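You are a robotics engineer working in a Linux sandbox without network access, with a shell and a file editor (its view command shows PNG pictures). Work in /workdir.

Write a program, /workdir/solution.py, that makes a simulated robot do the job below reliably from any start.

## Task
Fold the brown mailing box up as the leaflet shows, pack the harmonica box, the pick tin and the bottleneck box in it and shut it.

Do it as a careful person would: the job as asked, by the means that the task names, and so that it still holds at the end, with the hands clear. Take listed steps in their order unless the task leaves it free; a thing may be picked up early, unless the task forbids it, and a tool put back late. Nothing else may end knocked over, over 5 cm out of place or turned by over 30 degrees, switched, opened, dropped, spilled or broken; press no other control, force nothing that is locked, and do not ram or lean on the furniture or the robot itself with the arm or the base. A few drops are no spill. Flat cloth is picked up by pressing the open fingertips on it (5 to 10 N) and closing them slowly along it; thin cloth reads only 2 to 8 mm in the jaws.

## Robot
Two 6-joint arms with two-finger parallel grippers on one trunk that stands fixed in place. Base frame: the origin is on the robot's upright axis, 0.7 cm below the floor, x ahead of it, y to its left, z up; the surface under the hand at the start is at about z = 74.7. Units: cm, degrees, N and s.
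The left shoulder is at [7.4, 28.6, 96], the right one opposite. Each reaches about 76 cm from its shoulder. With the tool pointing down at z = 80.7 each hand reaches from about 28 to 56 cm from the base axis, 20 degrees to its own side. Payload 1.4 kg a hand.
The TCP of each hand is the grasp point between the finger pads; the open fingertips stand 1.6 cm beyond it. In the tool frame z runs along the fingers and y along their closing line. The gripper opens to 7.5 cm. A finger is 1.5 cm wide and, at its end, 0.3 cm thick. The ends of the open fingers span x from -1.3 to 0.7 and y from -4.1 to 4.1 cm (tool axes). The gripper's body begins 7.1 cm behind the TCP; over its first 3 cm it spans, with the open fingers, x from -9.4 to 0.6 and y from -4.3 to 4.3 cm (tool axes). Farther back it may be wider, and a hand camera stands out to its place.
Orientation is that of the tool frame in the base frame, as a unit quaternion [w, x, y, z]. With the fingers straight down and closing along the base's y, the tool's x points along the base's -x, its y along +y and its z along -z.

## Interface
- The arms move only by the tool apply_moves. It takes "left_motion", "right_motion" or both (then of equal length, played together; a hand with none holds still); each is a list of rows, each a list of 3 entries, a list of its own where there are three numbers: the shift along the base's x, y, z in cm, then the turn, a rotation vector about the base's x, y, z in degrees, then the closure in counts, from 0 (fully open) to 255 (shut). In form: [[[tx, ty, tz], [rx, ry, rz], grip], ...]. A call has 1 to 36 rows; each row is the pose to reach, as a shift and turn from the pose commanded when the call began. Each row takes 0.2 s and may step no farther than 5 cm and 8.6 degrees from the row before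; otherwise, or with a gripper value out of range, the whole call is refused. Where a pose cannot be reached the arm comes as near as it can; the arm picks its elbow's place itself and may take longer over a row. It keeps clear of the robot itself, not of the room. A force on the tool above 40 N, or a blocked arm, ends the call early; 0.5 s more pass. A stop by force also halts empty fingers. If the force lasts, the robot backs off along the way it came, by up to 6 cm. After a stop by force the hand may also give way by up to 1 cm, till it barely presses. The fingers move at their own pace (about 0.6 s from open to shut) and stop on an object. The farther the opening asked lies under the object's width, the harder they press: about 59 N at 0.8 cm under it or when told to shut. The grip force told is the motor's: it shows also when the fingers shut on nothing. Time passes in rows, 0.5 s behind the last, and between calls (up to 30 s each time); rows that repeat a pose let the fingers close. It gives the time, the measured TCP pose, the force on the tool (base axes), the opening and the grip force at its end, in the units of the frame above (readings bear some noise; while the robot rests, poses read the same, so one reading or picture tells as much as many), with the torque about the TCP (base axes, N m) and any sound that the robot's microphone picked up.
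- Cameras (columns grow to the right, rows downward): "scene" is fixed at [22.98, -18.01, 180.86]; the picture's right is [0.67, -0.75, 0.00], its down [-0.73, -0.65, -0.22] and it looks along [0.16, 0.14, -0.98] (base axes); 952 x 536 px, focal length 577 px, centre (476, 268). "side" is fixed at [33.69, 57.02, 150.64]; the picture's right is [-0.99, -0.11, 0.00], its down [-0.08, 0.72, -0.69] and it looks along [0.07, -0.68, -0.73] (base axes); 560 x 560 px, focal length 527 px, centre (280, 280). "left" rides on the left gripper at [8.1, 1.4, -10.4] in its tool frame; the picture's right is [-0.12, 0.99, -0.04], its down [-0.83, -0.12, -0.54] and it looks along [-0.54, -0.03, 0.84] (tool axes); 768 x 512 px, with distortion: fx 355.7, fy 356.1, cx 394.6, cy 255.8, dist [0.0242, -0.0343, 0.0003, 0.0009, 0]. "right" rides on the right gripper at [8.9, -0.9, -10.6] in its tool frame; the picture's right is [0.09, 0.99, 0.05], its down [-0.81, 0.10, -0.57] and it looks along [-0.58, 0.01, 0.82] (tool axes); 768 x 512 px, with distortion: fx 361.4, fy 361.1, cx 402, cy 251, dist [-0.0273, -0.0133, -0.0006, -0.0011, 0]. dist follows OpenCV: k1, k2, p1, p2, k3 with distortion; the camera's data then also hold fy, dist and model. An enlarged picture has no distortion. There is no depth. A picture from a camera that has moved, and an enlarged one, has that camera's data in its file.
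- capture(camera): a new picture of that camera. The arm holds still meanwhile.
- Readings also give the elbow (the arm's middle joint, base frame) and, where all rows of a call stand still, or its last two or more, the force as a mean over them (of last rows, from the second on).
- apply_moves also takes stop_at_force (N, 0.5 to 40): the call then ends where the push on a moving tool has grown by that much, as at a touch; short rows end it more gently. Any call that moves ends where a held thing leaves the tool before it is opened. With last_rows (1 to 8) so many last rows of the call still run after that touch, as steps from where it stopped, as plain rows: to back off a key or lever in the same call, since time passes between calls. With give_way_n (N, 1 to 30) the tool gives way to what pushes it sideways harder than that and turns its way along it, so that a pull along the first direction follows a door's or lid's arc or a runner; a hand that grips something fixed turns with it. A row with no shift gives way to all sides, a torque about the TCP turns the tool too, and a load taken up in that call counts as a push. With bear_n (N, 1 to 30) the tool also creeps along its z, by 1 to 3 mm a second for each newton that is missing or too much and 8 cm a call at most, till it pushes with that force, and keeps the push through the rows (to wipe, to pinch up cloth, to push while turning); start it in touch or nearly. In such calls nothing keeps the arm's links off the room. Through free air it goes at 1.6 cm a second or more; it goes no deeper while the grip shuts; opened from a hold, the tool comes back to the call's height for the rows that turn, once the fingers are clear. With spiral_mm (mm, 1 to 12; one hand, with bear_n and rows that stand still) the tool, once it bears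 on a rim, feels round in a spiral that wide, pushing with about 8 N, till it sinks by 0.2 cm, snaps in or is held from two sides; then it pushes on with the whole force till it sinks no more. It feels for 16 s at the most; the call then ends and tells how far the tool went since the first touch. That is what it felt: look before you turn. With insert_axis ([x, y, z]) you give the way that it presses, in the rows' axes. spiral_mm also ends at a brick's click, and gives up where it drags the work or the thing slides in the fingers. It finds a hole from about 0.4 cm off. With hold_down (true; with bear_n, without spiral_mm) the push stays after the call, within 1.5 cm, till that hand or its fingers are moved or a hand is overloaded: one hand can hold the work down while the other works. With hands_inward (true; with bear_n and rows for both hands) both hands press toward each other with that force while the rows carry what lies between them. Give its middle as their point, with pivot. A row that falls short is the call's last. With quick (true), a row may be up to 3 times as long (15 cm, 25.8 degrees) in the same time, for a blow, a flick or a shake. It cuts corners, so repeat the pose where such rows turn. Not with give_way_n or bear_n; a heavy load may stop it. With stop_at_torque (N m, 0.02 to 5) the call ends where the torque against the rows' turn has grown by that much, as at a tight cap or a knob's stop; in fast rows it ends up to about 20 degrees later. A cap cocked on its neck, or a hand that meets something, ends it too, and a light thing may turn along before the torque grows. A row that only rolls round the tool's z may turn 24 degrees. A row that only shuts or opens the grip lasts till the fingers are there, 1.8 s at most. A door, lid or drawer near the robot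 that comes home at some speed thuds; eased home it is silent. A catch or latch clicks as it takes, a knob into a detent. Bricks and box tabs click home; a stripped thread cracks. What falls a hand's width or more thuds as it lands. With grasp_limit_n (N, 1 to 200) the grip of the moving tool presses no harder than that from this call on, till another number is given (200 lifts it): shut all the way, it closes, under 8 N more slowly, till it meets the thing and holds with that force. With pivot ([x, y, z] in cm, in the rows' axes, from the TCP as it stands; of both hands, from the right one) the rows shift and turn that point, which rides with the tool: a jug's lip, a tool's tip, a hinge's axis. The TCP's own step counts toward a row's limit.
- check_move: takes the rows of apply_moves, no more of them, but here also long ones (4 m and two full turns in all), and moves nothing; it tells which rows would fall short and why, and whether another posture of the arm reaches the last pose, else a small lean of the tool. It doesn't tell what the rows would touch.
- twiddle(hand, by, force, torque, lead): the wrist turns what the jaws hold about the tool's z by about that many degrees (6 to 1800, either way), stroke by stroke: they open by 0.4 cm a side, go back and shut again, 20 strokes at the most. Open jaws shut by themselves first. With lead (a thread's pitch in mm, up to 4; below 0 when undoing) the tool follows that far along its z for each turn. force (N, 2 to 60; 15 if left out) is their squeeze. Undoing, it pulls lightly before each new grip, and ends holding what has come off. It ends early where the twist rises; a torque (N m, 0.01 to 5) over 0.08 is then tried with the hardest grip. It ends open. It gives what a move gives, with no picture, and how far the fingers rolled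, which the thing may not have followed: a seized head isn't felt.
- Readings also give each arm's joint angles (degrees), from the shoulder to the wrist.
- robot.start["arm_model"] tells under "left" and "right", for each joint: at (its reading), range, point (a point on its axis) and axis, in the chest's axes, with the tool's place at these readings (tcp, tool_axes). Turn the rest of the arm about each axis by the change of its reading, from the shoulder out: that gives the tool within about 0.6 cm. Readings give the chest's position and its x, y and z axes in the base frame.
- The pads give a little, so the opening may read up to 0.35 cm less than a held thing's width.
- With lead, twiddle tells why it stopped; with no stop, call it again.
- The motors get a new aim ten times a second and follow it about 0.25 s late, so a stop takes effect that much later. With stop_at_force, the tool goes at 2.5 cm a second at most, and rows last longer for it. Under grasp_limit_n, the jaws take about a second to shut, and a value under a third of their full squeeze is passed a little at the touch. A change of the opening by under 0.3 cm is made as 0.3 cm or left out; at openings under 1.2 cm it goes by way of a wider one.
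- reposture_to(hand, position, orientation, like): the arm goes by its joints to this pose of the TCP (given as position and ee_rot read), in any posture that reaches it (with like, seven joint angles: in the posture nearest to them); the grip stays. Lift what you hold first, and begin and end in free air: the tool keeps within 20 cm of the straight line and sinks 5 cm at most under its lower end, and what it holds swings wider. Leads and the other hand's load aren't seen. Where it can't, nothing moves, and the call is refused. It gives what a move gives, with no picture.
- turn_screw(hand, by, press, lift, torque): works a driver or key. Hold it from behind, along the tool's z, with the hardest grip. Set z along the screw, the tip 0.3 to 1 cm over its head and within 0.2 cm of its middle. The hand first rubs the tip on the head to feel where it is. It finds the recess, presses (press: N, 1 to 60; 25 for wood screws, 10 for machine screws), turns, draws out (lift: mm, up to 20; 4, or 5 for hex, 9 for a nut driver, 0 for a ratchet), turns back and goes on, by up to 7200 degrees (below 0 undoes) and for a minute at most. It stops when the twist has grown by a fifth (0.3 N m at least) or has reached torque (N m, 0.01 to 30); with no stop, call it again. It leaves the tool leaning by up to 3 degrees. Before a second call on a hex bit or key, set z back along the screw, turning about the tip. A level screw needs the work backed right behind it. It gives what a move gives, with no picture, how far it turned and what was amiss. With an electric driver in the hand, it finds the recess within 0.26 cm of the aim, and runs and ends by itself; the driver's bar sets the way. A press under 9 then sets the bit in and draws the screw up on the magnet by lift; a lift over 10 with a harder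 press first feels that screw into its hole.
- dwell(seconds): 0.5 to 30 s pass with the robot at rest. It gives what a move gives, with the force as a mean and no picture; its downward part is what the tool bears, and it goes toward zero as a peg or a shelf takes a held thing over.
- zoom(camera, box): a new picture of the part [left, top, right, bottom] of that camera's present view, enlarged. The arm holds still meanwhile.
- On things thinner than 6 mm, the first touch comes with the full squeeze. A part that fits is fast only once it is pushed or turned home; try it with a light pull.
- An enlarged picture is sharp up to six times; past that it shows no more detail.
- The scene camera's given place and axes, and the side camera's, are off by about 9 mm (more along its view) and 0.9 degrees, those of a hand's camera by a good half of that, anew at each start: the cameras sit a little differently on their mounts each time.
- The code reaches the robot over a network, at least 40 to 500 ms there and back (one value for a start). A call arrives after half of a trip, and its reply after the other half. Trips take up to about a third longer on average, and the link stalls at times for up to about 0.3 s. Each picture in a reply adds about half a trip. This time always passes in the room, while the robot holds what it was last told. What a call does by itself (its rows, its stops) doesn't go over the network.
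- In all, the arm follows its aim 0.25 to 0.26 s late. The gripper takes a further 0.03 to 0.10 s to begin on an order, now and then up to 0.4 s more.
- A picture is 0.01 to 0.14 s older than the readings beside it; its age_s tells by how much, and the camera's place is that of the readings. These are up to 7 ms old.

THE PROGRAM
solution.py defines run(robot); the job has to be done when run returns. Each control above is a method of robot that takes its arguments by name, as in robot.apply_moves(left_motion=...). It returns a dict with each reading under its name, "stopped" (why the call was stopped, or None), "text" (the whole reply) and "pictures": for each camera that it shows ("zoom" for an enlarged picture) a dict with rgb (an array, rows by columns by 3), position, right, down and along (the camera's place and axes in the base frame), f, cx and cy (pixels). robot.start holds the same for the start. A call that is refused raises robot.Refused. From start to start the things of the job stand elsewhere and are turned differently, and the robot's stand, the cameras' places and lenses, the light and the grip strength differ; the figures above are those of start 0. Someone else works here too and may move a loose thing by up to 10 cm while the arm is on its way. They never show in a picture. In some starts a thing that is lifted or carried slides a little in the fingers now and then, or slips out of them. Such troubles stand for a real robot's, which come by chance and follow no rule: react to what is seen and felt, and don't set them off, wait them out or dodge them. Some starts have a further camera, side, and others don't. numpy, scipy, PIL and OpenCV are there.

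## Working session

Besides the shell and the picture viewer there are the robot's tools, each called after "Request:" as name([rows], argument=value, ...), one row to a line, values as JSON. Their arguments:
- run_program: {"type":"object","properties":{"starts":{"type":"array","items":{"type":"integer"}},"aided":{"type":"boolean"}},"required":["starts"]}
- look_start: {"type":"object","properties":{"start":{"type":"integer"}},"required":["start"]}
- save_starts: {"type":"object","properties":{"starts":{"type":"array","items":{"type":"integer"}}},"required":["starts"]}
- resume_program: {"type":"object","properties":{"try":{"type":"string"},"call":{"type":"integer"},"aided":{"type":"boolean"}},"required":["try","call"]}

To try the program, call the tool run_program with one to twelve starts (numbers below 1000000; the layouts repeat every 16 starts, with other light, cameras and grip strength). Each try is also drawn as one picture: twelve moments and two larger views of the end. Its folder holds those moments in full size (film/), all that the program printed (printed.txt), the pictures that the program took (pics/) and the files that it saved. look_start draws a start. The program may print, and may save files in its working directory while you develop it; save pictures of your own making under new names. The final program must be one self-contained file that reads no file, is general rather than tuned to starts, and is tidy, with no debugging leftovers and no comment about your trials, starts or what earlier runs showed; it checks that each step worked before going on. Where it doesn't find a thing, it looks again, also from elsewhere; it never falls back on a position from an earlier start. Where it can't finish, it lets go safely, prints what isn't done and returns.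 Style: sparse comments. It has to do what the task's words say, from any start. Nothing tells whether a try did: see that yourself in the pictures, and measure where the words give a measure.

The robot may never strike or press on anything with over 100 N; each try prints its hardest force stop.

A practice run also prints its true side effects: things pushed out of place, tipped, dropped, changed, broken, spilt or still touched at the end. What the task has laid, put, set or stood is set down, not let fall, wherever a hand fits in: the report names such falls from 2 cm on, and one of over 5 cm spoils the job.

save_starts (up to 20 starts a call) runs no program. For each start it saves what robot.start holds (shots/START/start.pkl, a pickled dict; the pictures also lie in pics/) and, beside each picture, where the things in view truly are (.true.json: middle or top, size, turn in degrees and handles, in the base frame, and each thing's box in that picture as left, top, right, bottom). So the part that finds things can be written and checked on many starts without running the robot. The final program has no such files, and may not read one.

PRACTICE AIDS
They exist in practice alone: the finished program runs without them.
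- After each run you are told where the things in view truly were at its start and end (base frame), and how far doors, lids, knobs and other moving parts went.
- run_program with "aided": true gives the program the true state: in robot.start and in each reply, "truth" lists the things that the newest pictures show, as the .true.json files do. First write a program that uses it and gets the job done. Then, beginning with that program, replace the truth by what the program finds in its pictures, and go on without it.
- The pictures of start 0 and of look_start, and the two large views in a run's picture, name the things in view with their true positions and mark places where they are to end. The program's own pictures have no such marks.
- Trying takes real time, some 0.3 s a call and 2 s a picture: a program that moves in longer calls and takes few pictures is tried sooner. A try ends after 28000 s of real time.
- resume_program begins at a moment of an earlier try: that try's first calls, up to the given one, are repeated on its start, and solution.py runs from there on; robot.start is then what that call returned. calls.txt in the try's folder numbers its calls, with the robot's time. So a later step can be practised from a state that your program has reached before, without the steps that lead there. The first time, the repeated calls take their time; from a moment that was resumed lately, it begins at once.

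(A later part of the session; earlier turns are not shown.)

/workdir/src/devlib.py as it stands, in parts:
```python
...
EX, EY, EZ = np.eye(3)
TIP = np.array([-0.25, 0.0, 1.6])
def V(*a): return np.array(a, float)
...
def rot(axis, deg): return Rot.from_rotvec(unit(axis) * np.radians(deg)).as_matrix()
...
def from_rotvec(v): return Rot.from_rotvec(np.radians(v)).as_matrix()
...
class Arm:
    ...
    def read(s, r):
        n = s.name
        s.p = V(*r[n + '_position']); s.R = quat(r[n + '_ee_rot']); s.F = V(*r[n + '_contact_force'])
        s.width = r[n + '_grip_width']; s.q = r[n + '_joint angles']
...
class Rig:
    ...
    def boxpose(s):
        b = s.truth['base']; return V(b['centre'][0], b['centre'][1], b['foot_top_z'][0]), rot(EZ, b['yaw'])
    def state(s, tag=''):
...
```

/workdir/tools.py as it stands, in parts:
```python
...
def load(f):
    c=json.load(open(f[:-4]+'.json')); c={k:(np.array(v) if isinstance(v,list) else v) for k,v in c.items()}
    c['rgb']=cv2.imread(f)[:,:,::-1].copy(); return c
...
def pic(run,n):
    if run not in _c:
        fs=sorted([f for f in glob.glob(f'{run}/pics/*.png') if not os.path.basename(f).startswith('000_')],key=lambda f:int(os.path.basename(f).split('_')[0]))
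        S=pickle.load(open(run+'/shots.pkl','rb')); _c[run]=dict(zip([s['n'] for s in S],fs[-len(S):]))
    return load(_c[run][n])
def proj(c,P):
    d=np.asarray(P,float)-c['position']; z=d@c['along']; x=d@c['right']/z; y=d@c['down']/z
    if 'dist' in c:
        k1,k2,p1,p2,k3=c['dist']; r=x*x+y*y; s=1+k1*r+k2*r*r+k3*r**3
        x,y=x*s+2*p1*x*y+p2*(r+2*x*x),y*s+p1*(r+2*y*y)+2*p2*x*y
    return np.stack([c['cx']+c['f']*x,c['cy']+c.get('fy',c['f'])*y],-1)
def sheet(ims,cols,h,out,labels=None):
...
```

Request:
run_program(starts=[4,13,10], aided=true)

```text
start 4: the program ran to its end; ended at 186 s after 94 calls; force stops 0; side effects: none; picture: runs/007_start4/film.png
truly, at the start (base frame, cm): brown mailing box middle [43.3, 5.6, 73.6], turned -5.0 degrees; harmonica box middle [54.2, -22.6, 75.6], turned -37.0 degrees; brown mailing box inside top [43.3, 5.8, 73.8], turned -5.0 degrees; pick tin middle [53.0, -32.1, 75.4], turned 121.0 degrees; bottleneck box middle [48.2, -37.4, 75.8], turned 154.0 degrees; brown mailing box left side middle [32.1, 6.5, 73.6], turned to 0.0 degrees (shut 90.0, open 0.0); brown mailing box left front ear middle [31.1, -5.2, 73.6], turned to -0.0 degrees (shut 90.0, open 0.0); brown mailing box front wall middle [42.3, -6.1, 73.6], turned to -0.0 degrees (shut 90.0, open 0.0); brown mailing box left back ear middle [33.1, 18.2, 73.6], turned to 0.0 degrees (shut 90.0, open 0.0); brown mailing box wall top middle [42.1, -8.9, 73.6], turned to -0.0 degrees (shut 90.0, open 0.0); brown mailing box inner wall middle [41.8, -11.8, 73.6], turned to -0.0 degrees (shut 90.0, open 0.0); brown mailing box back wall middle [44.2, 17.3, 73.6], turned to -0.0 degrees (shut 90.0, open 0.0); brown mailing box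 right side middle [54.4, 4.7, 73.6], turned to 0.0 degrees (shut 90.0, open 0.0); brown mailing box right front ear middle [53.5, -7.0, 73.6], turned to -0.0 degrees (shut 90.0, open 0.0); brown mailing box left lid wing middle [35.0, 29.6, 73.6], turned to 0.0 degrees (shut 90.0, open 0.0); order board middle [53.0, -30.1, 73.9], turned -13.0 degrees
truly, at the end (base frame, cm): brown mailing box middle [43.3, 5.6, 73.6], turned -5.0 degrees; harmonica box middle [54.2, -22.6, 75.6], turned -37.0 degrees; brown mailing box inside top [43.3, 5.8, 73.8], turned -5.0 degrees; pick tin middle [53.0, -32.1, 75.4], turned 121.0 degrees; bottleneck box middle [48.2, -37.4, 75.8], turned 154.0 degrees; teal band t-shirt middle [25.5, -53.4, 76.6], its own corners (two of the hem, then the upper outer ends) [[17.6, -53.0, 73.6], [24.9, -52.9, 73.6], [29.4, -63.7, 73.6], [20.9, -45.1, 73.6]], the middle of its top edge [33.6, -56.5, 74.0], 20% lying open; brown mailing box lid flap middle [46.0, 39.2, 73.6], turned to 0.0 degrees (shut 90.0, open 0.0); brown mailing box left lid wing middle [35.0, 29.6, 73.6], turned to 0.0 degrees (shut 90.0, open 0.0); folded teal t-shirt middle [54.7, -59.4, 76.4]; order board middle [53.0, -30.1, 73.9], turned -13.0 degrees; folded teal t-shirt middle [53.8, -59.3, 74.4]; brown mailing box lid middle [45.1, 28.5, 73.6], turned to 0.0 degrees (shut 90.0, open 0.0); brown mailing box left back ear middle [33.1, 18.2, 73.6], turned to 0.0 degrees (shut 90.0, open 0.0); brown mailing box inner wall middle [41.8, -11.8, 73.6], turned to -0.0 degrees (shut 90.0, open 0.0); brown mailing box right lid wing middle [55.3, 28.0, 73.6], turned to 0.0 degrees (shut 90.0, open 0.0)
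truly, parts that move: brown mailing box left side turns from 90 (shut) to 0 (open) degrees: 0 at the start, 0 to 0 on the way, 0 at the end; brown mailing box left front ear turns from 90 (shut) to 0 (open) degrees: -0 at the start, -0 to -0 on the way, -0 at the end; brown mailing box front wall turns from 90 (shut) to 0 (open) degrees: -0 at the start, -0 to -0 on the way, -0 at the end; brown mailing box left back ear turns from 90 (shut) to 0 (open) degrees: 0 at the start, 0 to 0 on the way, 0 at the end; brown mailing box wall top turns from 90 (shut) to 0 (open) degrees: -0 at the start, -0 to -0 on the way, -0 at the end; brown mailing box inner wall turns from 90 (shut) to 0 (open) degrees: -0 at the start, -0 to -0 on the way, -0 at the end; brown mailing box back wall turns from 90 (shut) to 0 (open) degrees: -0 at the start, -0 to -0 on the way, -0 at the end; brown mailing box right side turns from 90 (shut) to 0 (open) degrees: 0 at the start, 0 to 0 on the way, 0 at the end
0.12  0.23] [-0.55 -0.14  0.37] [ 1.7 -3.1 -0.2]
left [36.9  -5.25 78.59] [-0.11  0.05 -0.3 ] [ 0.46  0.14 -0.48] [ 0.   0.1 -0.5]
left [48.88  3.64 86.59] [-0.12 -0.27  0.04] [-0.3  -0.02 -0.44] [-10.    6.   -2.1]
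left [33.11 15.26 88.58] [ 0.12  0.02 -0.11] [-0.26  0.46  0.3 ] [ 2.  -0.6 -0.9]
left [ 48.48 -10.62  86.28] [-0.06  0.12  0.41] [-0.53 -0.24 -0.27] [-0.6  0.5  0.7]
left [33.7  -3.78 88.16] [ 0.09  0.01 -0.25] [-0.23  0.63  0.47] [ 1.8 -1.1 -0.3]
left [40.89  6.84 87.22] [-0.18 -0.04 -0.17] [-0.04  0.49 -0.44] [ 2.3 -0.4  0.4]
left [35.57 21.83 81.29] [ 0.03 -0.05  0.04] [-0.29 -0.01 -0.21] [-1.4  0.5 -0.8]
left [42.69 20.59 88.61] [-0.03  0.19 -0.11] [0.56 0.05 0.37] [ 1.5 -1.2 -0.1]
left [40.35  7.66 79.83] [-0.    0.18  0.04] [ 0.22 -0.35  0.5 ] [0.3 0.  0.7]
left [40.98 -1.13 79.75] [-0.15  0.04 -0.33] [-0.03  0.68 -0.09] [ 1.8 -0.6  0.3]
left [41.25 20.72 78.37] [-0.14  0.13 -0.2 ] [0.2  0.71 0.13] [ 1.1 -0.8 -1. ]
left [38.39 19.03 86.69] [-0.01 -0.01 -0.14] [0.5  0.21 0.37] [ 1.5 -1.4  0. ]
right [40.73 -5.29 87.2 ] [ 0.2  -0.11  0.39] [-0.11 -0.56  0.17] [ 0.6  0.  -0.2]
right [46.56  2.42 89.26] [ 0.01 -0.1  -0.41] [-0.21  0.45 -0.48] [1.6 2.3 1.1]
right [37.32  7.93 78.97] [0.1  0.37 0.41] [ 0.48 -0.38 -0.38] [0.7 0.  0. ]
right [43.32 -0.85 79.6 ] [0.03 0.15 0.11] [-0.06 -0.35  0.4 ] [-5.4 -5.6  0.9]
right [ 30.09 -11.83  81.38] [-0.12 -0.15 -0.14] [-0.4   0.46 -0.29] [0.5 0.9 0. ]
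right [31.81  7.94 89.  ] [-0.04  0.12 -0.36] [-0.62  0.11  0.3 ] [0.8 1.3 0.1]
right [33.04 11.64 85.85] [-0.04  0.06  0.15] [ 0.2  -0.27 -0.08] [-2.5 -1.7  0.5]
right [35.94  7.61 83.83] [0.07 0.07 0.22] [ 0.57  0.02 -0.25] [-1.7 -1.6 -0.2]
right [40.28  1.17 84.99] [-0.02  0.19  0.23] [ 0.37 -0.09  0.66] [-3.7 -3.  -1. ]
right [ 33.76 -11.59  83.3 ] [ 0.07  0.02 -0.05] [ 0.12 -0.34 -0.29] [-2.6  0.1  0. ]
right [49.13  8.53 83.68] [ 0.11 -0.    0.31] [ 0.55 -0.16  0.13] [-3.  -2.2  0.7]
right [40.64 -7.14 77.66] [0.06 0.24 0.19] [ 0.15 -0.25 -0.04] [-0.8 -0.6 -0.4]
right [35.13 12.39 83.31] [ 0.13 -0.19  0.24] [-0.08  0.27 -0.57] [-1.1 -0.8 -2.6]
right [31.24 -2.45 86.27] [-0.05 -0.03 -0.25] [-0.2   0.29  0.22] [-0.2 -0.5  0.9]
right [36.95 -1.58 80.28] [-0.02  0.09  0.34] [ 0.36 -0.03 -0.58] [-0.3  0.3  0.8]
right [31.3  -7.86 78.42] [-0.    0.18 -0.08] [-0.48  0.48  0.44] [ 1.   2.6 -0.3]
right [42.53 -9.12 84.48] [-0.02 -0.04 -0.27] [-0.38  0.49  0.51] [ 2.3  0.5 -0.5]
right [30.87 -9.15 81.38] [-0.1  -0.06  0.06] [-0.13  0.62 -0.29] [0.5 0.5 0.7]

start 13: the program ran to its end; ended at 162 s after 94 calls; force stops 0; side effects: none; picture: runs/007_start13/film.png
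truly, at the start (base frame, cm): brown mailing box middle [41.3, 11.0, 74.8], turned 160.0 degrees; harmonica box middle [72.6, -12.1, 76.9], turned 165.0 degrees; brown mailing box inside top [41.2, 10.8, 75.0], turned 160.0 degrees; pick tin middle [74.0, -19.9, 76.6], turned -129.0 degrees; bottleneck box middle [74.0, -28.2, 77.1], turned -24.0 degrees; brown mailing box right side middle [30.8, 14.9, 74.8], turned to -0.0 degrees (shut 90.0, open 0.0); brown mailing box right back ear middle [26.7, 4.0, 74.8], turned to 0.0 degrees (shut 90.0, open 0.0); brown mailing box back wall middle [37.2, 0.0, 74.8], turned to -0.0 degrees (shut 90.0, open 0.0); brown mailing box right front ear middle [34.9, 25.9, 74.8], turned to -0.0 degrees (shut 90.0, open 0.0); brown mailing box right lid wing middle [23.6, -7.3, 74.8], turned to 0.0 degrees (shut 90.0, open 0.0); brown mailing box front wall middle [45.4, 22.0, 74.8], turned to -0.0 degrees (shut 90.0, open 0.0); brown mailing box lid middle [33.3, -10.5, 74.8], turned to -0.0 degrees (shut 90.0, open 0.0); teal band t-shirt middle [44.1, -51.4, 77.9], its own corners (two of the hem, then the upper outer ends) [[36.2, -52.2, 74.8], [43.4, -51.0, 74.8], [49.5, -61.0, 74.8], [38.2, -44.0, 74.8]], the middle of its top edge [52.6, -53.2, 75.2], 20% lying open; brown mailing box left side middle [51.8, 7.1, 74.8], turned to -0.0 degrees (shut 90.0, open 0.0); brown mailing box left back ear middle [47.7, -3.9, 74.8], turned to 0.0 degrees (shut 90.0, open 0.0); brown mailing box wall top middle [46.4, 24.7, 74.8], turned to -0.0 degrees (shut 90.0, open 0.0)
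truly, at the end (base frame, cm): brown mailing box middle [41.3, 11.0, 74.8], turned 160.0 degrees; harmonica box middle [72.6, -12.1, 76.9], turned 165.0 degrees; brown mailing box inside top [41.2, 10.8, 75.0], turned 160.0 degrees; pick tin middle [74.0, -19.9, 76.6], turned -129.0 degrees; bottleneck box middle [74.0, -28.2, 77.1], turned -24.0 degrees; teal band t-shirt middle [44.1, -51.4, 77.9], its own corners (two of the hem, then the upper outer ends) [[36.2, -52.2, 74.8], [43.4, -51.0, 74.8], [49.5, -61.0, 74.8], [38.2, -44.0, 74.8]], the middle of its top edge [52.6, -53.2, 75.2], 20% lying open; brown mailing box lid flap middle [29.6, -20.6, 74.8], turned to 0.0 degrees (shut 90.0, open 0.0); brown mailing box right front ear middle [34.9, 25.9, 74.8], turned to -0.0 degrees (shut 90.0, open 0.0); brown mailing box inner wall middle [47.4, 27.4, 74.8], turned to -0.0 degrees (shut 90.0, open 0.0); brown mailing box wall top middle [46.4, 24.7, 74.8], turned to -0.0 degrees (shut 90.0, open 0.0); brown mailing box left lid wing middle [42.8, -14.4, 74.8], turned to 0.0 degrees (shut 90.0, open 0.0); brown mailing box front wall middle [45.4, 22.0, 74.8], turned to -0.0 degrees (shut 90.0, open 0.0); brown mailing box lid middle [33.3, -10.5, 74.8], turned to -0.0 degrees (shut 90.0, open 0.0); brown mailing box right side middle [30.8, 14.9, 74.8], turned to -0.0 degrees (shut 90.0, open 0.0); brown mailing box right lid wing middle [23.6, -7.3, 74.8], turned to 0.0 degrees (shut 90.0, open 0.0)
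truly, parts that move: brown mailing box right side turns from 90 (shut) to 0 (open) degrees: -0 at the start, -0 to -0 on the way, -0 at the end; brown mailing box right back ear turns from 90 (shut) to 0 (open) degrees: 0 at the start, 0 to 0 on the way, 0 at the end; brown mailing box back wall turns from 90 (shut) to 0 (open) degrees: -0 at the start, -0 to -0 on the way, -0 at the end; brown mailing box right front ear turns from 90 (shut) to 0 (open) degrees: -0 at the start, -0 to -0 on the way, -0 at the end; brown mailing box right lid wing turns from 90 (shut) to 0 (open) degrees: 0 at the start, 0 to 0 on the way, 0 at the end; brown mailing box front wall turns from 90 (shut) to 0 (open) degrees: -0 at the start, -0 to -0 on the way, -0 at the end; brown mailing box lid turns from 90 (shut) to 0 (open) degrees: -0 at the start, -0 to -0 on the way, -0 at the end; brown mailing box left side turns from 90 (shut) to 0 (open) degrees: -0 at the start, -0 to -0 on the way, -0 at the end
1 ] [ 0.13 -0.11  0.33] [-0.47 -0.04  0.11] [ 1.1 -0.8  0.2]
left [36.9  -5.25 79.79] [-0.27 -0.08 -0.33] [ 0.67  0.21 -0.58] [ 4.  -4.  -1.2]
left [48.88  3.64 87.79] [-0.1  -0.17  0.29] [-0.42 -0.25 -0.46] [-2.9  1.7 -0.1]
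left [33.11 15.26 89.78] [ 0.04 -0.08 -0.17] [-0.07  0.08  0.4 ] [ 2.8 -0.9  0.6]
left [ 48.48 -10.62  87.48] [0.03 0.12 0.49] [-0.1  -0.3  -0.25] [-0.4  0.2  0.1]
left [33.7  -3.78 89.36] [ 0.08 -0.12 -0.19] [-0.06  0.19  0.19] [ 0.9 -0.5  0.2]
left [40.89  6.84 88.42] [-0.22 -0.08 -0.25] [ 0.07  0.49 -0.3 ] [ 6.4 -3.6  0.2]
left [35.57 21.83 82.49] [ 0.04 -0.18  0.  ] [-0.15 -0.15 -0.36] [-1.9  0.6  0.2]
left [42.69 20.59 89.81] [-0.1   0.04 -0.18] [0.65 0.21 0.16] [-0.7  0.6  0.4]
left [40.35  7.66 81.03] [0.02 0.17 0.16] [ 0.16 -0.24  0.27] [-4.4  4.7 -0.7]
left [40.98 -1.13 80.95] [-0.12  0.22 -0.38] [ 0.27  0.49 -0.15] [ 1.8  0.1 -0.7]
left [41.25 20.72 79.57] [-0.12  0.04 -0.19] [0.13 0.44 0.24] [ 6.  -3.2 -2.3]
left [38.39 19.03 87.89] [-0.02 -0.05 -0.11] [0.28 0.11 0.13] [ 1.3 -1.1 -0.2]
right [40.73 -5.29 88.4 ] [ 0.1  -0.08  0.14] [ 0.04 -0.34  0.08] [ 4.8 -0.9  0.5]
right [37.32  7.93 80.17] [0.06 0.04 0.25] [ 0.18  0.   -0.16] [0.9 0.1 0.1]
right [43.32 -0.85 80.8 ] [0.09 0.07 0.04] [ 0.02 -0.28  0.14] [-1.1 -0.3  0.4]
right [ 30.09 -11.83  82.58] [ 0.03 -0.04 -0.15] [-0.06  0.07 -0.39] [-0.1  0.  -0.5]
right [31.81  7.94 90.2 ] [ 0.02  0.02 -0.2 ] [-0.5   0.15  0.21] [ 0.6  1.1 -0.8]
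right [33.04 11.64 87.05] [-0.09  0.05  0.07] [-0.31 -0.21 -0.04] [-2.8 -1.5 -0.4]
right [35.94  7.61 85.03] [ 0.09 -0.03  0.17] [ 0.27  0.14 -0.22] [-2.  -1.7 -0.3]
right [40.28  1.17 86.19] [-0.05  0.23  0.18] [0.36 0.02 0.28] [5.  5.9 0.3]
right [ 33.76 -11.59  84.5 ] [-0.06  0.17 -0.03] [-0.15 -0.06  0.08] [-3.9  0.6 -1.3]
right [49.13  8.53 84.88] [ 0.02 -0.01  0.16] [ 0.38 -0.12  0.42] [-6.5 -6.7 -0.5]
right [40.64 -7.14 78.86] [0.25 0.22 0.27] [ 0.37 -0.71  0.12] [0.7 0.  0.6]
right [35.13 12.39 84.51] [-0.06  0.05  0.15] [ 0.2   0.11 -0.09] [ 0.2  0.8 -0.9]
right [31.24 -2.45 87.47] [-0.   -0.02 -0.22] [-0.67  0.34  0.21] [1.7 0.5 0.1]
right [36.95 -1.58 81.48] [ 0.02 -0.    0.31] [ 0.42 -0.24 -0.37] [0.5 0.  0.1]
right [31.3  -7.86 79.62] [-0.1   0.01 -0.02] [-0.75  0.44  0.51] [0.7 2.5 0.2]
right [42.53 -9.12 85.68] [-0.11  0.01 -0.2 ] [-0.47  0.53  0.25] [ 0.3  0.6 -0.5]
right [30.87 -9.15 82.58] [0.11 0.07 0.13] [ 0.61  0.02 -0.31] [0.3 0.4 0.4]
right [ 33.85 -11.79  87.35] [ 0.   -0.   -0.17] [-0.33  0.04  0.22] [ 0.5  0.1 -0.1]

start 10: the program ran to its end; ended at 168 s after 94 calls; force stops 0; side effects: none; picture: runs/007_start10/film.png
truly, at the start (base frame, cm): brown mailing box middle [38.5, 14.1, 74.4], turned 164.0 degrees; harmonica box middle [59.8, -23.0, 76.4], turned -25.0 degrees; brown mailing box inside top [38.5, 14.0, 74.6], turned 164.0 degrees; pick tin middle [61.7, -15.2, 76.3], turned 22.0 degrees; bottleneck box middle [68.2, -9.4, 76.6], turned 163.0 degrees; brown mailing box right side middle [27.7, 17.2, 74.4], turned to 0.0 degrees (shut 90.0, open 0.0); brown mailing box right back ear middle [24.6, 5.9, 74.4], turned to 0.0 degrees (shut 90.0, open 0.0); brown mailing box back wall middle [35.4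, 2.8, 74.4], turned to -0.0 degrees (shut 90.0, open 0.0); brown mailing box lid flap middle [29.5, -18.3, 74.4], turned to 0.0 degrees (shut 90.0, open 0.0); brown mailing box right front ear middle [30.9, 28.5, 74.4], turned to -0.0 degrees (shut 90.0, open 0.0); brown mailing box front wall middle [41.7, 25.4, 74.4], turned to -0.0 degrees (shut 90.0, open 0.0); brown mailing box lid middle [32.4, -7.9, 74.4], turned to 0.0 degrees (shut 90.0, open 0.0); brown mailing box left side middle [49.3, 11.1, 74.4], turned to 0.0 degrees (shut 90.0, open 0.0); brown mailing box right lid wing middle [22.4, -5.5, 74.4], turned to 0.0 degrees (shut 90.0, open 0.0); brown mailing box wall top middle [42.4, 28.2, 74.4], turned to -0.0 degrees (shut 90.0, open 0.0); brown mailing box left back ear middle [46.2, -0.1, 74.4], turned to 0.0 degrees (shut 90.0, open 0.0)
truly, at the end (base frame, cm): brown mailing box middle [38.5, 14.1, 74.4], turned 164.0 degrees; harmonica box middle [59.8, -23.0, 76.4], turned -25.0 degrees; brown mailing box inside top [38.5, 14.0, 74.6], turned 164.0 degrees; pick tin middle [61.7, -15.2, 76.3], turned 22.0 degrees; bottleneck box middle [68.2, -9.4, 76.6], turned 163.0 degrees; teal band t-shirt middle [30.7, -48.8, 77.4], its own corners (two of the hem, then the upper outer ends) [[22.8, -48.4, 74.4], [30.1, -48.4, 74.4], [34.4, -59.2, 74.4], [26.2, -40.6, 74.4]], the middle of its top edge [38.8, -52.1, 74.8], 20% lying open; brown mailing box right front ear middle [30.9, 28.5, 74.4], turned to -0.0 degrees (shut 90.0, open 0.0); brown mailing box inner wall middle [43.2, 31.0, 74.4], turned to 0.0 degrees (shut 90.0, open 0.0); brown mailing box lid flap middle [29.5, -18.3, 74.4], turned to 0.0 degrees (shut 90.0, open 0.0); brown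 mailing box wall top middle [42.4, 28.2, 74.4], turned to -0.0 degrees (shut 90.0, open 0.0); brown mailing box front wall middle [41.7, 25.4, 74.4], turned to -0.0 degrees (shut 90.0, open 0.0); folded teal t-shirt middle [57.3, -61.1, 77.2]; folded teal t-shirt middle [56.7, -60.5, 75.2]; brown mailing box right side middle [27.7, 17.2, 74.4], turned to 0.0 degrees (shut 90.0, open 0.0); brown mailing box left lid wing middle [42.1, -11.0, 74.4], turned to 0.0 degrees (shut 90.0, open 0.0); brown mailing box lid middle [32.4, -7.9, 74.4], turned to 0.0 degrees (shut 90.0, open 0.0)
truly, parts that move: brown mailing box right side turns from 90 (shut) to 0 (open) degrees: 0 at the start, 0 to 0 on the way, 0 at the end; brown mailing box right back ear turns from 90 (shut) to 0 (open) degrees: 0 at the start, 0 to 0 on the way, 0 at the end; brown mailing box back wall turns from 90 (shut) to 0 (open) degrees: -0 at the start, -0 to -0 on the way, -0 at the end; brown mailing box lid flap turns from 90 (shut) to 0 (open) degrees: 0 at the start, 0 to 0 on the way, 0 at the end; brown mailing box right front ear turns from 90 (shut) to 0 (open) degrees: -0 at the start, -0 to -0 on the way, -0 at the end; brown mailing box front wall turns from 90 (shut) to 0 (open) degrees: -0 at the start, -0 to -0 on the way, -0 at the end; brown mailing box lid turns from 90 (shut) to 0 (open) degrees: 0 at the start, 0 to 0 on the way, 0 at the end; brown mailing box left side turns from 90 (shut) to 0 (open) degrees: 0 at the start, 0 to 0 on the way, 0 at the end
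83.7 ] [ 0.12 -0.15  0.34] [-0.68  0.13  0.13] [0.  0.2 0.6]
left [36.9  -5.25 79.39] [-0.08  0.19 -0.29] [ 0.31  0.15 -0.09] [ 0.2 -0.9 -1.2]
left [48.88  3.64 87.39] [ 0.07 -0.22  0.17] [-0.68 -0.3  -0.22] [-6.8  4.2 -1.7]
left [33.11 15.26 89.38] [ 0.09 -0.06 -0.12] [0.04 0.06 0.39] [ 1.7  0.2 -0.5]
left [ 48.48 -10.62  87.08] [ 0.04 -0.03  0.38] [-0.23 -0.31 -0.1 ] [ 2.7 -2.7  0.8]
left [33.7  -3.78 88.96] [ 0.09  0.09 -0.41] [0.07 0.46 0.37] [-2.5  0.8 -0.6]
left [40.89  6.84 88.02] [-0.18 -0.04 -0.27] [-0.01  0.75 -0.23] [-2.3  1.1 -0.8]
left [35.57 21.83 82.09] [-0.03 -0.1   0.11] [-0.6  -0.36 -0.34] [-0.8  0.2  3. ]
left [42.69 20.59 89.41] [-0.06  0.19 -0.21] [0.46 0.14 0.27] [ 3.9 -1.9 -1.8]
left [40.35  7.66 80.63] [0.03 0.17 0.24] [ 0.04 -0.48  0.42] [ 1.3 -1.4 -0.2]
left [40.98 -1.13 80.55] [-0.17  0.19 -0.37] [-0.    0.54 -0.17] [-1.4  2.  -0.3]
left [41.25 20.72 79.17] [-0.3   0.15 -0.15] [0.17 0.81 0.48] [-4.1  3.1  1. ]
left [38.39 19.03 87.49] [-0.02  0.04 -0.06] [0.24 0.42 0.25] [-3.1 -1.  -0.6]
right [40.73 -5.29 88.  ] [-0.17 -0.08  0.16] [-0.3  -0.32  0.42] [-0.8 -0.1  0.9]
right [37.32  7.93 79.77] [0.22 0.16 0.43] [ 0.45 -0.06 -0.26] [0.7 0.6 1.1]
right [43.32 -0.85 80.4 ] [-0.03  0.09  0.05] [ 0.05 -0.15  0.28] [ 0.1  0.2 -1. ]
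right [ 30.09 -11.83  82.18] [ 0.05 -0.22 -0.15] [ 0.04  0.27 -0.13] [ 0.6  0.8 -0.8]
right [31.81  7.94 89.8 ] [-0.14  0.06 -0.38] [-0.76  0.12  0.27] [-0.4 -0.8  0.5]
right [33.04 11.64 86.65] [-0.09 -0.06  0.09] [-0.17 -0.21  0.1 ] [-2.9 -2.   0.2]
right [35.94  7.61 84.63] [0.1  0.12 0.25] [ 0.41 -0.19 -0.11] [8.3 6.9 0.8]
right [40.28  1.17 85.79] [0.   0.19 0.24] [ 0.36 -0.25  0.27] [2.3 2.2 0.3]
right [ 33.76 -11.59  84.1 ] [-0.04  0.07  0.08] [-0.28 -0.28  0.19] [-1.8  0.1  0.3]
right [49.13  8.53 84.48] [ 0.08 -0.03  0.31] [ 0.15 -0.27  0.45] [-0.6 -1.   0.6]
right [40.64 -7.14 78.46] [0.21 0.08 0.14] [ 0.1  -0.46 -0.31] [0.6 0.7 1. ]
right [35.13 12.39 84.11] [-0.22  0.    0.13] [-0.06  0.38 -0.12] [-1.9 -4.2  0.1]
right [31.24 -2.45 87.07] [-0.13 -0.01 -0.26] [-0.34  0.02  0.37] [ 1.5  1.7 -0.6]
right [36.95 -1.58 81.08] [0.06 0.03 0.22] [ 0.32  0.03 -0.27] [-0.8 -1.3  0.6]
right [31.3  -7.86 79.22] [-0.02  0.03 -0.11] [-0.61  0.27  0.56] [ 1.2  2.9 -0.2]
right [42.53 -9.12 85.28] [ 0.01  0.04 -0.29] [-0.5   0.34  0.57] [0.8 0.7 0.1]
right [30.87 -9.15 82.18] [0.11 0.   0.15] [ 0.3   0.26 -0.16] [ 0.1 -0.6  0.2]
right [ 33.85 -11.79  86.95] [ 0.03 -0.06 -0.29] [-0.61 -0.21  0.25] [ 0.3  0.6 -0.5]
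```

```bash
cd /workdir; python3 tools.py -r 2 -t 'cal|fingz' -n 'n<17 or n%4<2' -c 6 -H 210
```

```text
/workdir/runs/007_start10 23
```

View /workdir/tmp/v.png

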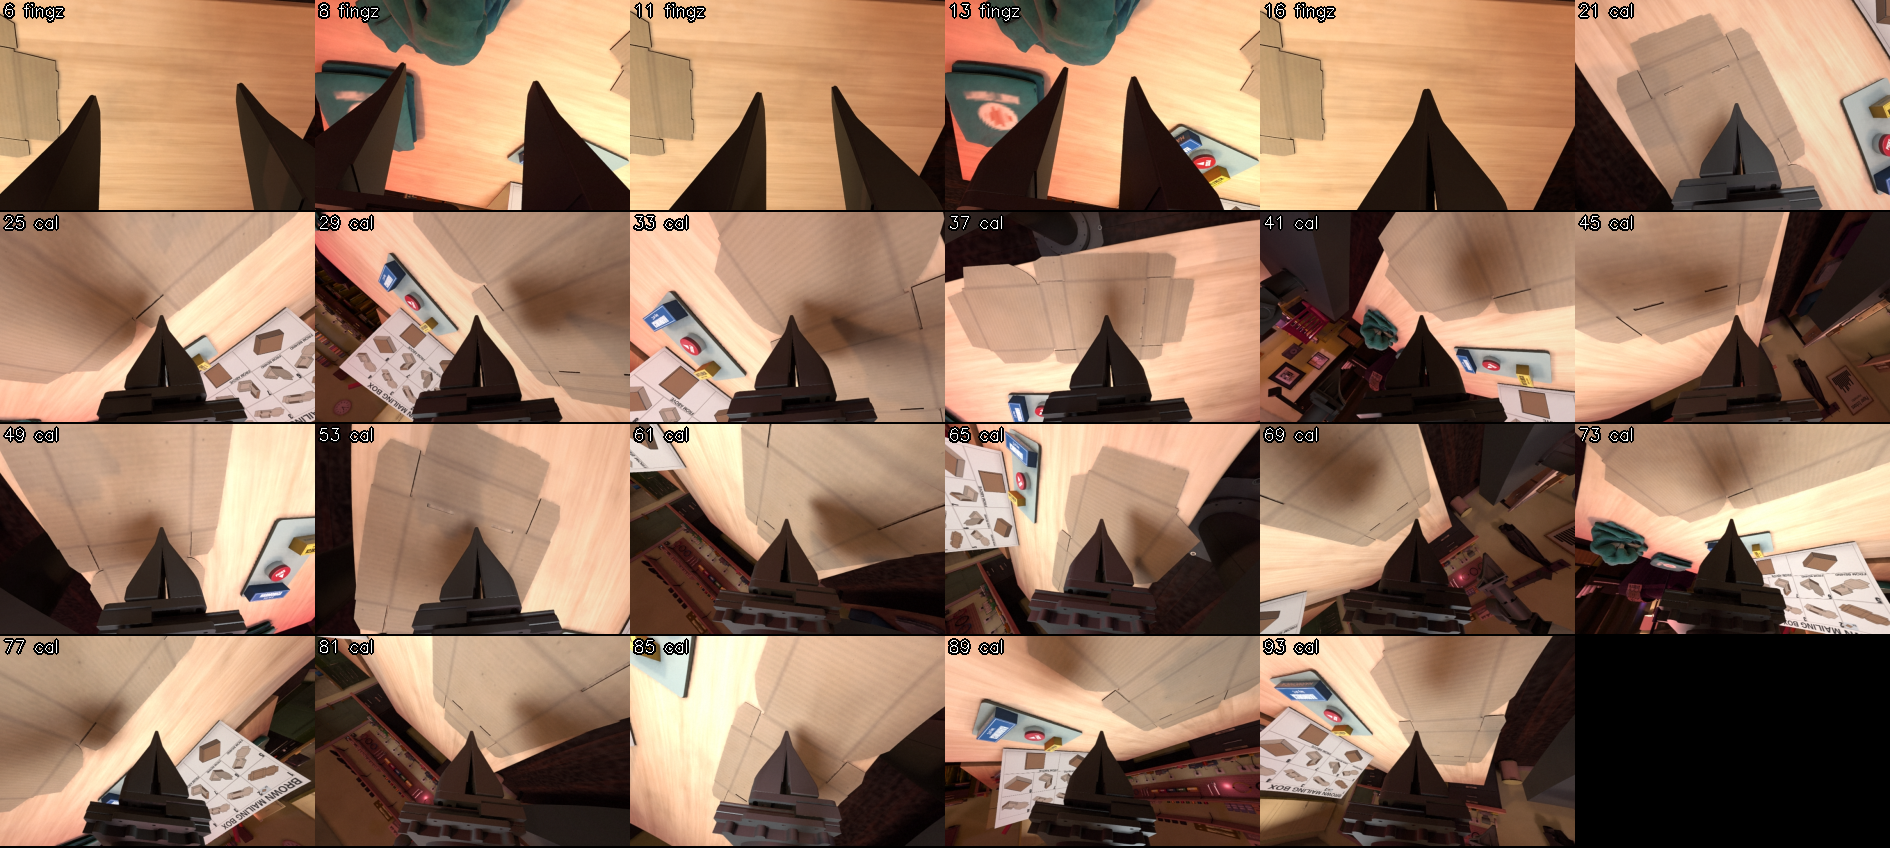

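```bash
cd /workdir; cat > src/model.py <<'EOF'


# ---------------------------------------------------------------- the blank
# Blank frame: origin under the middle of the floor, x across, y toward the lid, z up.

HALF_CARD = 0.15
STATE = ['x', 'y', 'z', 'yaw']


class Panel:
    def __init__(self, name, parent, hinge, outward, outline):
        self.name, self.parent = name, parent
        self.hinge = V(*hinge, HALF_CARD)
        self.axis = np.cross(V(*outward, 0), EZ)
        poly = np.array(outline, float)
        self.outline = poly if cv2.contourArea(np.float32(poly), True) > 0 else poly[::-1]
        hull = cv2.convexHull(np.float32(poly))[:, 0].astype(float)
        along = np.roll(hull, -1, 0) - hull
        self.normals = along[:, ::-1] * [1, -1] / np.linalg.norm(along, axis=1)[:, None]
        self.offsets = (self.normals * hull).sum(1)


def mirrored(half):
    return half + [(-x, y) for x, y in half[::-1]]


def make_panels():
    panels = [
        Panel('floor', None, (0, 0), (1, 0), mirrored([(8.65, -9.15), (8.65, 9.15)])),
        Panel('front', 'floor', (0, -9.15), (0, -1), mirrored([(8.79, -9.15), (8.79, -14.27), (8.39, -14.27)])),
        Panel('top', 'front', (0, -14.27), (0, -1), mirrored([(8.39, -14.27), (8.39, -14.92)])),
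        Panel('inner', 'top', (0, -14.92), (0, -1),
              mirrored([(8.39, -14.92), (8.1, -19.8), (6.52, -19.8), (6.32, -20.1), (3.2, -20.1), (3.0, -19.8)])),
        Panel('back', 'floor', (0, 9.15), (0, 1), mirrored([(8.67, 9.15), (8.67, 14.27), (8.25, 14.27)])),
        Panel('lid', 'back', (0, 14.27), (0, 1), mirrored([(8.25, 14.27), (8.25, 31.56)])),
        Panel('flap', 'lid', (0, 31.56), (0, 1), mirrored([(7.72, 31.56), (6.5, 35.83)]))]
    for s, tag in ((1, '+'), (-1, '-')):
        def on_side(points):
            return [(s * x, y) for x, y in points]
        panels += [
            Panel('side' + tag, 'floor', (s * 8.65, 0), (s, 0),
                  on_side([(8.65, -8.85), (13.76, -8.85), (13.76, 8.85), (8.65, 8.85)])),
            Panel('front ear' + tag, 'side' + tag, (0, -8.85), (0, -1),
                  on_side([(8.98, -8.85), (13.6, -8.85), (13.6, -12.8), (12.6, -14.77), (8.98, -14.77)])),
            Panel('back ear' + tag, 'side' + tag, (0, 8.85), (0, 1),
                  on_side([(8.98, 8.85), (13.6, 8.85), (13.6, 12.65), (12.6, 14.65), (8.98, 14.65)])),
            Panel('wing' + tag, 'lid', (s * 8.25, 0), (s, 0),
                  on_side([(8.25, 14.89), (9.05, 15.05), (9.9, 15.63), (10.78, 16.62), (11.68, 17.95),
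                           (12.5, 19.57), (12.5, 29.2), (8.25, 30.94)]))]
    return {p.name: p for p in panels}


PANELS = make_panels()
NAMES = list(PANELS)
KEYS = STATE + NAMES[1:]


def lineage(name):
    return [] if name == 'floor' else [name] + lineage(PANELS[name].parent)


def make_edge_samples(spacing=0.6):
    """Points on the panels' borders: panel, place, outward direction, and the crease they lie on (0: a cut edge)."""
    rows = []
    slots = [np.array([(a, -8.71), (a, -8.22), (a + 3.66, -8.22), (a + 3.66, -8.71)]) for a in (-6.6, 2.94)]
    for i, panel in enumerate(PANELS.values()):
        joined = [p for p in PANELS.values() if p.parent and panel.name in (p.name, p.parent)]
        for poly in [panel.outline] + (slots if i == 0 else []):
            for a, b in zip(poly, np.roll(poly, -1, 0)):
                length = np.linalg.norm(b - a)
                if length < 0.6:
                    continue
                t = (b - a) / length
                crease = [NAMES.index(p.name) for p in joined
                          if max(abs(np.cross(p.axis, V(*e, 0) - p.hinge)[2]) for e in (a, b)) < 0.02]
                n = max(1, round(length / spacing))
                rows += [(i, *(a + (b - a) * (k + 0.5) / n), t[1], -t[0], max(crease + [0])) for k in range(n)]
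    rows = np.array(rows)
    flat = np.zeros((len(rows), 1))
    return (rows[:, 0].astype(int), np.hstack([rows[:, 1:3], flat + HALF_CARD]),
            np.hstack([rows[:, 3:5], flat]), rows[:, 5].astype(int))


EDGE_PANEL, EDGE_POINT, EDGE_OUT, EDGE_CREASE = make_edge_samples()
MOVED_BY = np.array([[h in lineage(n) for h in NAMES[1:]] for n in NAMES])


class Box(dict):
    """The blank's place on the table and the angle of each crease."""

    def __init__(self, *args, **values):
        super().__init__({k: 0.0 for k in KEYS})
        self.update(*args, **values)

    @property
    def R(self):
        return rot(EZ, self['yaw'])

    def at(self, x, y, z):
        return V(self['x'], self['y'], self['z']) + self.R @ V(x, y, z)

    def local(self, p):
        return (p - self.at(0, 0, 0)) @ self.R

    def frames(self):
        out = {'floor': (self.R, self.at(0, 0, 0))}
        for name in NAMES[1:]:
            panel = PANELS[name]
            R, t = out[panel.parent]
            turn = rot(panel.axis, self[name])
            out[name] = (R @ turn, t + R @ (panel.hinge - turn @ panel.hinge))
        return out

    def on(self, name, x, y, off=0.0):
        R, t = self.frames()[name]
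        return t + R @ V(x, y, HALF_CARD + off)

    def edges(self, eye):
        """The border samples that show from `eye`: index, place, direction, outward direction, face normal."""
        frames = self.frames()
        Rs = np.array([f[0] for f in frames.values()])[EDGE_PANEL]
        ts = np.array([f[1] for f in frames.values()])[EDGE_PANEL]
        P = np.einsum('nij,nj->ni', Rs, EDGE_POINT) + ts
        out = np.einsum('nij,nj->ni', Rs, EDGE_OUT)
        facing = np.sign(((eye - P) * Rs[:, :, 2]).sum(1))
        face = Rs[:, :, 2] * facing[:, None]
        bend = np.array([0.0] + [self[n] for n in NAMES[1:]])[EDGE_CREASE] * facing
        P = P + HALF_CARD * (face - out * np.tan(np.radians(np.clip(bend, 0, 130)) / 2)[:, None])
        shows = (EDGE_CREASE == 0) | (np.abs(bend) > 35)
        for i, (name, (R, t)) in enumerate(frames.items()):
            a, b = (P - t) @ R - V(0, 0, HALF_CARD), (eye - t) @ R - V(0, 0, HALF_CARD)
            for level in (HALF_CARD - 0.02, 0.02 - HALF_CARD):
                u = (level - a[:, 2]) / (b[2] - a[:, 2] + 1e-9)
                hit = a[:, :2] + u[:, None] * (b - a)[:, :2]
                inside = (hit @ PANELS[name].normals.T < PANELS[name].offsets + 0.05).all(1)
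                shows &= ~(inside & (u * np.linalg.norm(b - a, axis=1) > 0.1) & (u < 1) & (EDGE_PANEL != i))
        k = np.flatnonzero(shows)
        return k, P[k], np.cross(Rs[k, :, 2], out[k]), out[k], face[k]

    def jacobian(self, k, P):
        J = np.zeros((len(P), 3, len(KEYS)))
        J[:, :, :3] = np.eye(3)
        J[:, :, 3] = np.radians(np.cross(EZ, P - self.at(0, 0, 0)))
        frames = self.frames()
        for j, name in enumerate(NAMES[1:]):
            R, t = frames[name]
            m = MOVED_BY[EDGE_PANEL[k], j]
            J[m, :, 4 + j] = np.radians(np.cross(R @ PANELS[name].axis, P[m] - t - R @ PANELS[name].hinge))
        return J
EOF
cat > src/view.py <<'EOF'


# ---------------------------------------------------------------- pictures

class View:
    """A picture with its camera. `shift` (turn in degrees about `pivot`, then cm) corrects the camera's place."""

    def __init__(self, pic):
        self.rgb = np.asarray(pic['rgb'])
        self.h, self.w = self.rgb.shape[:2]
        u, _, vt = np.linalg.svd(np.column_stack([pic['right'], pic['down'], pic['along']]))
        self.R0, self.p0 = u @ vt, V(*pic['position'])
        self.f = V(pic['f'], pic.get('fy') or pic['f'])
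        self.c = V(pic['cx'], pic['cy']) - 0.5
        self.dist = np.zeros(5) if pic.get('dist') is None else V(*pic['dist'])
        self.pivot, self.doubt = self.p0, np.zeros(6)
        self.free = np.ones((self.h, self.w), np.uint8)
        self.place(np.zeros(6))
        log = np.log(cv2.GaussianBlur(self.rgb.astype(np.float32), (0, 0), 0.7) + 12)
        self.tones = log @ np.float32([[1 / 3, 1.4, 0.5], [1 / 3, -1.4, 0.5], [1 / 3, 0, -1.0]])

    def place(self, shift):
        self.shift = shift
        turn = from_rotvec(shift[:3])
        self.R, self.p = turn @ self.R0, self.pivot + turn @ (self.p0 - self.pivot) + shift[3:]

    def project(self, P):
        d = (np.asarray(P, float) - self.p) @ self.R
        z = np.maximum(d[..., 2], 0.05)
        x, y = d[..., 0] / z, d[..., 1] / z
        k1, k2, p1, p2, k3 = self.dist
        r = np.minimum(x * x + y * y, 1.1 * ((self.c / self.f) ** 2).sum())
        s = 1 + r * (k1 + r * (k2 + r * k3))
        xc, yc = np.clip(x, -2, 2), np.clip(y, -2, 2)
        return self.c + self.f * np.stack([x * s + 2 * p1 * xc * yc + p2 * (r + 2 * xc * xc),
                                           y * s + 2 * p2 * xc * yc + p1 * (r + 2 * yc * yc)], -1)

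    def rays(self, uv):
        xy = cv2.undistortPoints(((np.reshape(uv, (-1, 1, 2)) - self.c) / self.f), np.eye(3), self.dist)[:, 0]
        d = np.column_stack([xy, np.ones(len(xy))]) @ self.R.T
        return d / np.linalg.norm(d, axis=1)[:, None]

    def on_level(self, uv, z):
        d = self.rays(uv)
        return self.p + d * ((z - self.p[2]) / d[:, 2:])

    def sample(self, image, uv):
        uv = uv.astype(np.float32)
        return cv2.remap(image, uv[..., 0], uv[..., 1], cv2.INTER_LINEAR, borderMode=cv2.BORDER_REPLICATE)

    def shows(self, uv):
        u, v = np.rint(np.clip(uv[..., 0], 0, self.w - 1)).astype(int), np.rint(np.clip(uv[..., 1], 0, self.h - 1)).astype(int)
        return (u > 2) & (u < self.w - 3) & (v > 2) & (v < self.h - 3) & (self.free[v, u] > 0)


class EdgeLines:
    """For each border sample of the box in a view: the picture's edges near it, and how it moves with the unknowns."""

    def __init__(self, view, box, doubt):
        k, P, along, out, face = box.edges(view.p)
        uv = view.project(P)
        D = np.stack([view.project(P + 0.01 * e) - uv for e in np.eye(3)], -1) / 0.01
        t = np.einsum('nij,nj->ni', D, along)
        scale = view.f[0] / np.maximum((P - view.p) @ view.R[:, 2], 1)
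        keep = view.shows(uv) & (np.linalg.norm(t, axis=1) > 0.2 * scale) & ((P - view.p) @ view.R[:, 2] > 2)
        k, P, out, face, uv, D, t, scale = (a[keep] for a in (k, P, out, face, uv, D, t, scale))
        self.k, self.uv = k, uv
        self.weight = np.minimum(np.linalg.norm(t, axis=1) / scale, 1) * np.where(EDGE_CREASE[k] > 0, 0.4, 1.0)
        t = t / np.linalg.norm(t, axis=1)[:, None]
        n = t[:, ::-1] * [1, -1]
        n = n * np.where(np.einsum('ni,nij,nj->n', n, D, out) < 0, -1, 1)[:, None]
        self.n = n
        g = np.einsum('ni,nij->nj', n, D)
        self.J = np.hstack([np.einsum('nj,njk->nk', g, box.jacobian(k, P)),
                            -np.radians(np.cross(P - view.pivot - view.shift[3:], g)), -g])
        self.sigma = np.hypot(0.6, scale * np.where(EDGE_CREASE[k] > 0, 0.09, 0.04))
        self.spread = np.sqrt(((self.J * doubt) ** 2).sum(1))
        self.at, self.strength = np.zeros((len(k), 6)), np.zeros((len(k), 6))
        if not len(k):
            return
        reach = int(np.clip(np.max(2.5 * self.spread + 3 * self.sigma), 8, 90))
        steps = np.arange(-reach - 3, reach + 4)
        grid = uv[:, None] + steps[None, :, None] * n[:, None]
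        side = (np.clip(0.12 * scale, 1, 2.5)[:, None] * t)[:, None]
        profile = sum(view.sample(view.tones, grid + j * side) for j in range(-2, 3)) / 5
        step = (profile[:, 4:] + profile[:, 3:-1] - profile[:, 1:-3] - profile[:, :-4]) / 2
        size = np.linalg.norm(step, axis=2)
        cut_shows = (EDGE_CREASE[k] == 0) & (-2 * HALF_CARD * (g * face).sum(1) > 1.0)
        size[cut_shows[:, None] & (step[:, :, 0] > 0)] *= 0.15
        a, b, c = size[:, :-2], size[:, 1:-1], size[:, 2:]
        peak = (b >= a) & (b > c) & view.shows(grid[:, 3:-3])
        floor = 0.03 + 2 * np.percentile(size, 35, axis=1)[:, None]
        strength = np.where(peak, b ** 3 / (b ** 3 + floor ** 3), 0)
        at = steps[3:-3] + np.clip(0.5 * (a - c) / np.minimum(a - 2 * b + c, -1e-6), -0.5, 0.5)
        rank = strength * np.exp(-0.5 * (at / (2 * self.spread + 4 * self.sigma)[:, None]) ** 2)
        best = np.argsort(-rank, 1)[:, :6]
        self.at, self.strength = np.take_along_axis(at, best, 1), np.take_along_axis(strength, best, 1)


CLUTTER = 0.12


def settle(J, at, strength, sigma, weight, x, x0, blurs):
    """Robust least squares on edge candidates, from blurred to sharp; unknowns are in units of their doubt."""
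    for blur in blurs:
        s = np.hypot(sigma, blur)
        r = at - (J @ x)[:, None]
        like = strength * np.exp(-0.5 * (r / s[:, None]) ** 2)
        share = like / (like.sum(1) + CLUTTER)[:, None] * (0.35 * weight / s ** 2)[:, None]
        H = (J * share.sum(1)[:, None]).T @ J + np.eye(len(x))
        x = x + np.linalg.solve(H, J.T @ (share * r).sum(1) - (x - x0))
    like = (strength * np.exp(-0.5 * ((at - (J @ x)[:, None]) / s[:, None]) ** 2)).max(1)
    return x, H, like, 0.35 * weight @ np.log(1 + like / CLUTTER) - 0.5 * (x - x0) @ (x - x0)


class Fit:
    """Fits the box (and the cameras' places) to the edges in some views. `doubt` gives the spread of what may change."""

    def __init__(self, views, guess, doubt, tries=12):
        nb = len(KEYS)
        sd = np.concatenate([[doubt.get(k, 0.0) for k in KEYS]] + [v.doubt for v in views])
        prior = np.concatenate([[guess[k] for k in KEYS]] + [np.zeros(6) for v in views])
        now = np.concatenate([[guess[k] for k in KEYS]] + [v.shift for v in views])
        free = np.flatnonzero(sd > 0)
        rng = np.random.default_rng(0)
        self.box = Box(guess)
        for width, starts in ((1.0, tries), (0.5, tries // 2), (0.2, tries // 4), (0.05, 1), (0.0, 1)):
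            blocks, self.lines = [], []
            for i, view in enumerate(views):
                cols = np.r_[0:nb, nb + 6 * i:nb + 6 * i + 6]
                lines = EdgeLines(view, self.box, sd[cols] * width)
                J = np.zeros((len(lines.k), len(sd)))
                J[:, cols] = lines.J
                blocks.append((J * sd)[:, free])
                self.lines.append(lines)
            at, strength, sigma, weight, spread, k = (np.concatenate([getattr(l, a) for l in self.lines])
                                                      for a in ('at', 'strength', 'sigma', 'weight', 'spread', 'k'))
            J, x0 = np.vstack(blocks), ((prior - now) / np.maximum(sd, 1e-9))[free]
            blurs = [spread * b for b in (0.7, 0.5, 0.35, 0.35, 0.25, 0.18, 0.12, 0.08, 0.05, 0.05)]
            runs = [settle(J, at, strength, sigma, weight, rng.normal(size=len(free)) * width * 0.8 * (j > 1), x0,
                           blurs[(0, 5, 2)[min(j, 2)]:]) for j in range(max(starts, 1))]
            x, H, like, self.score = max(runs, key=lambda r: r[3])
            now[free] += x * sd[free]
            self.box = Box(zip(KEYS, now[:nb]))
            for i, view in enumerate(views):
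                view.place(now[nb + 6 * i:nb + 6 * i + 6].copy())
        self.cov = np.zeros((len(sd), len(sd)))
        self.cov[np.ix_(free, free)] = np.linalg.inv(H) * np.outer(sd[free], sd[free])
        self.doubt = dict(zip(KEYS, np.sqrt(np.diag(self.cov))))
        cut = weight * (EDGE_CREASE[k] == 0)
        self.support = float(cut @ like / (cut.sum() + 1e-6))
        self.seen = {n: float(cut[EDGE_PANEL[k] == i].sum()) for i, n in enumerate(NAMES)}
        self.found = {n: float((cut * like)[EDGE_PANEL[k] == i].sum()) for i, n in enumerate(NAMES)}
EOF
cat > dev.py <<'EOF'
import sys; sys.path.insert(0,'/workdir')
import os; os.environ['OMP_NUM_THREADS']='1'; os.environ['OPENBLAS_NUM_THREADS']='1'
from tools import *
for f in ('devlib','model','view'): exec(compile(open(f'/workdir/src/{f}.py').read(),f,'exec'))
TR={'left side':'side-','right side':'side+','left front ear':'front ear-','right front ear':'front ear+','left back ear':'back ear-','right back ear':'back ear+','front wall':'front','wall top':'top','inner wall':'inner','back wall':'back','lid':'lid','left lid wing':'wing-','right lid wing':'wing+','lid flap':'flap'}
def truebox(T):
    b=T['base']; B=Box(x=b['centre'][0],y=b['centre'][1],z=(b['centre'][2]+sum(b['foot_top_z']))/3-0.15,yaw=b['yaw'])
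    for k,v in TR.items():
        if k in T: B[v]=T[k]['now']
    return B
def draw(view,box,col=(0,255,0),im=None):
    if im is None: im=view.rgb[:,:,::-1].copy()
    k,P,*_=box.edges(view.p)
    for kk,uv in zip(k,view.project(P)):
        if abs(uv).max()<3000: cv2.circle(im,(int(uv[0]*16),int(uv[1]*16)),22,col if not EDGE_CREASE[kk] else (255,128,0),-1,cv2.LINE_AA,4)
    return im
EOF
cat > tmp/cal.py <<'EOF'
from dev import *
out={}
for run in ('runs/007_start4','runs/007_start13','runs/007_start10'):
    S=pickle.load(open(run+'/shots.pkl','rb')); ims=[];lab=[]; out[run]=[]
    for s in S:
        if s['tag']!='cal': continue
        v=View(pic(run,s['n'])); p,R,q,w=s[s['cam'][0].upper()]
        v.pivot=p+R@TIP; v.doubt=V(2.5,2.5,2.5,.6,.6,.6); v.place(np.zeros(6))
        g=[(.3,0,1.9),(.8,3,-6),(.8,-3,-6),(-9,3,-4),(-9,-3,-4)]
        cv2.fillConvexPoly(v.free,cv2.convexHull(v.project(p+np.array(g)@R.T).astype(np.int32)),0); v.free[430:]=0
        v.free=cv2.erode(v.free,np.ones((25,25),np.uint8))
        B=truebox(s['truth']); im=draw(v,B,(0,0,255)); t=time.time()
        F=Fit([v],B,{},tries=24); sd=np.sqrt(np.diag(F.cov))[-6:]
        if '13' in run: print(s['n'],s['cam'][0],v.shift,'tool',R.T@v.shift[:3],R.T@v.shift[3:],'%.2f %.2f sup %.2f'%(sd[:3].max(),sd[3:].max(),F.support),round(time.time()-t,2))
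        out[run].append((s['cam'],p,R,q,v.shift,F.cov[-6:,-6:],F.support))
        ims.append(draw(v,F.box,im=im)); lab.append('%d %.2f'%(s['n'],F.support))
    if '13' in run: sheet(ims[::3],4,310,'tmp/v.png',lab[::3])
pickle.dump(out,open('tmp/cal.pkl','wb'))
EOF
PYTHONPATH=. python3 tmp/cal.py
```

```text
Traceback (most recent call last):
  File "/workdir/tmp/cal.py", line 1, in <module>
    from dev import *
  File "/workdir/dev.py", line 3, in <module>
    from tools import *
  File "/workdir/tools.py", line 1, in <module>
    import numpy as np, cv2, json, glob, pickle, sys, os
ModuleNotFoundError: No module named 'cv2'
```

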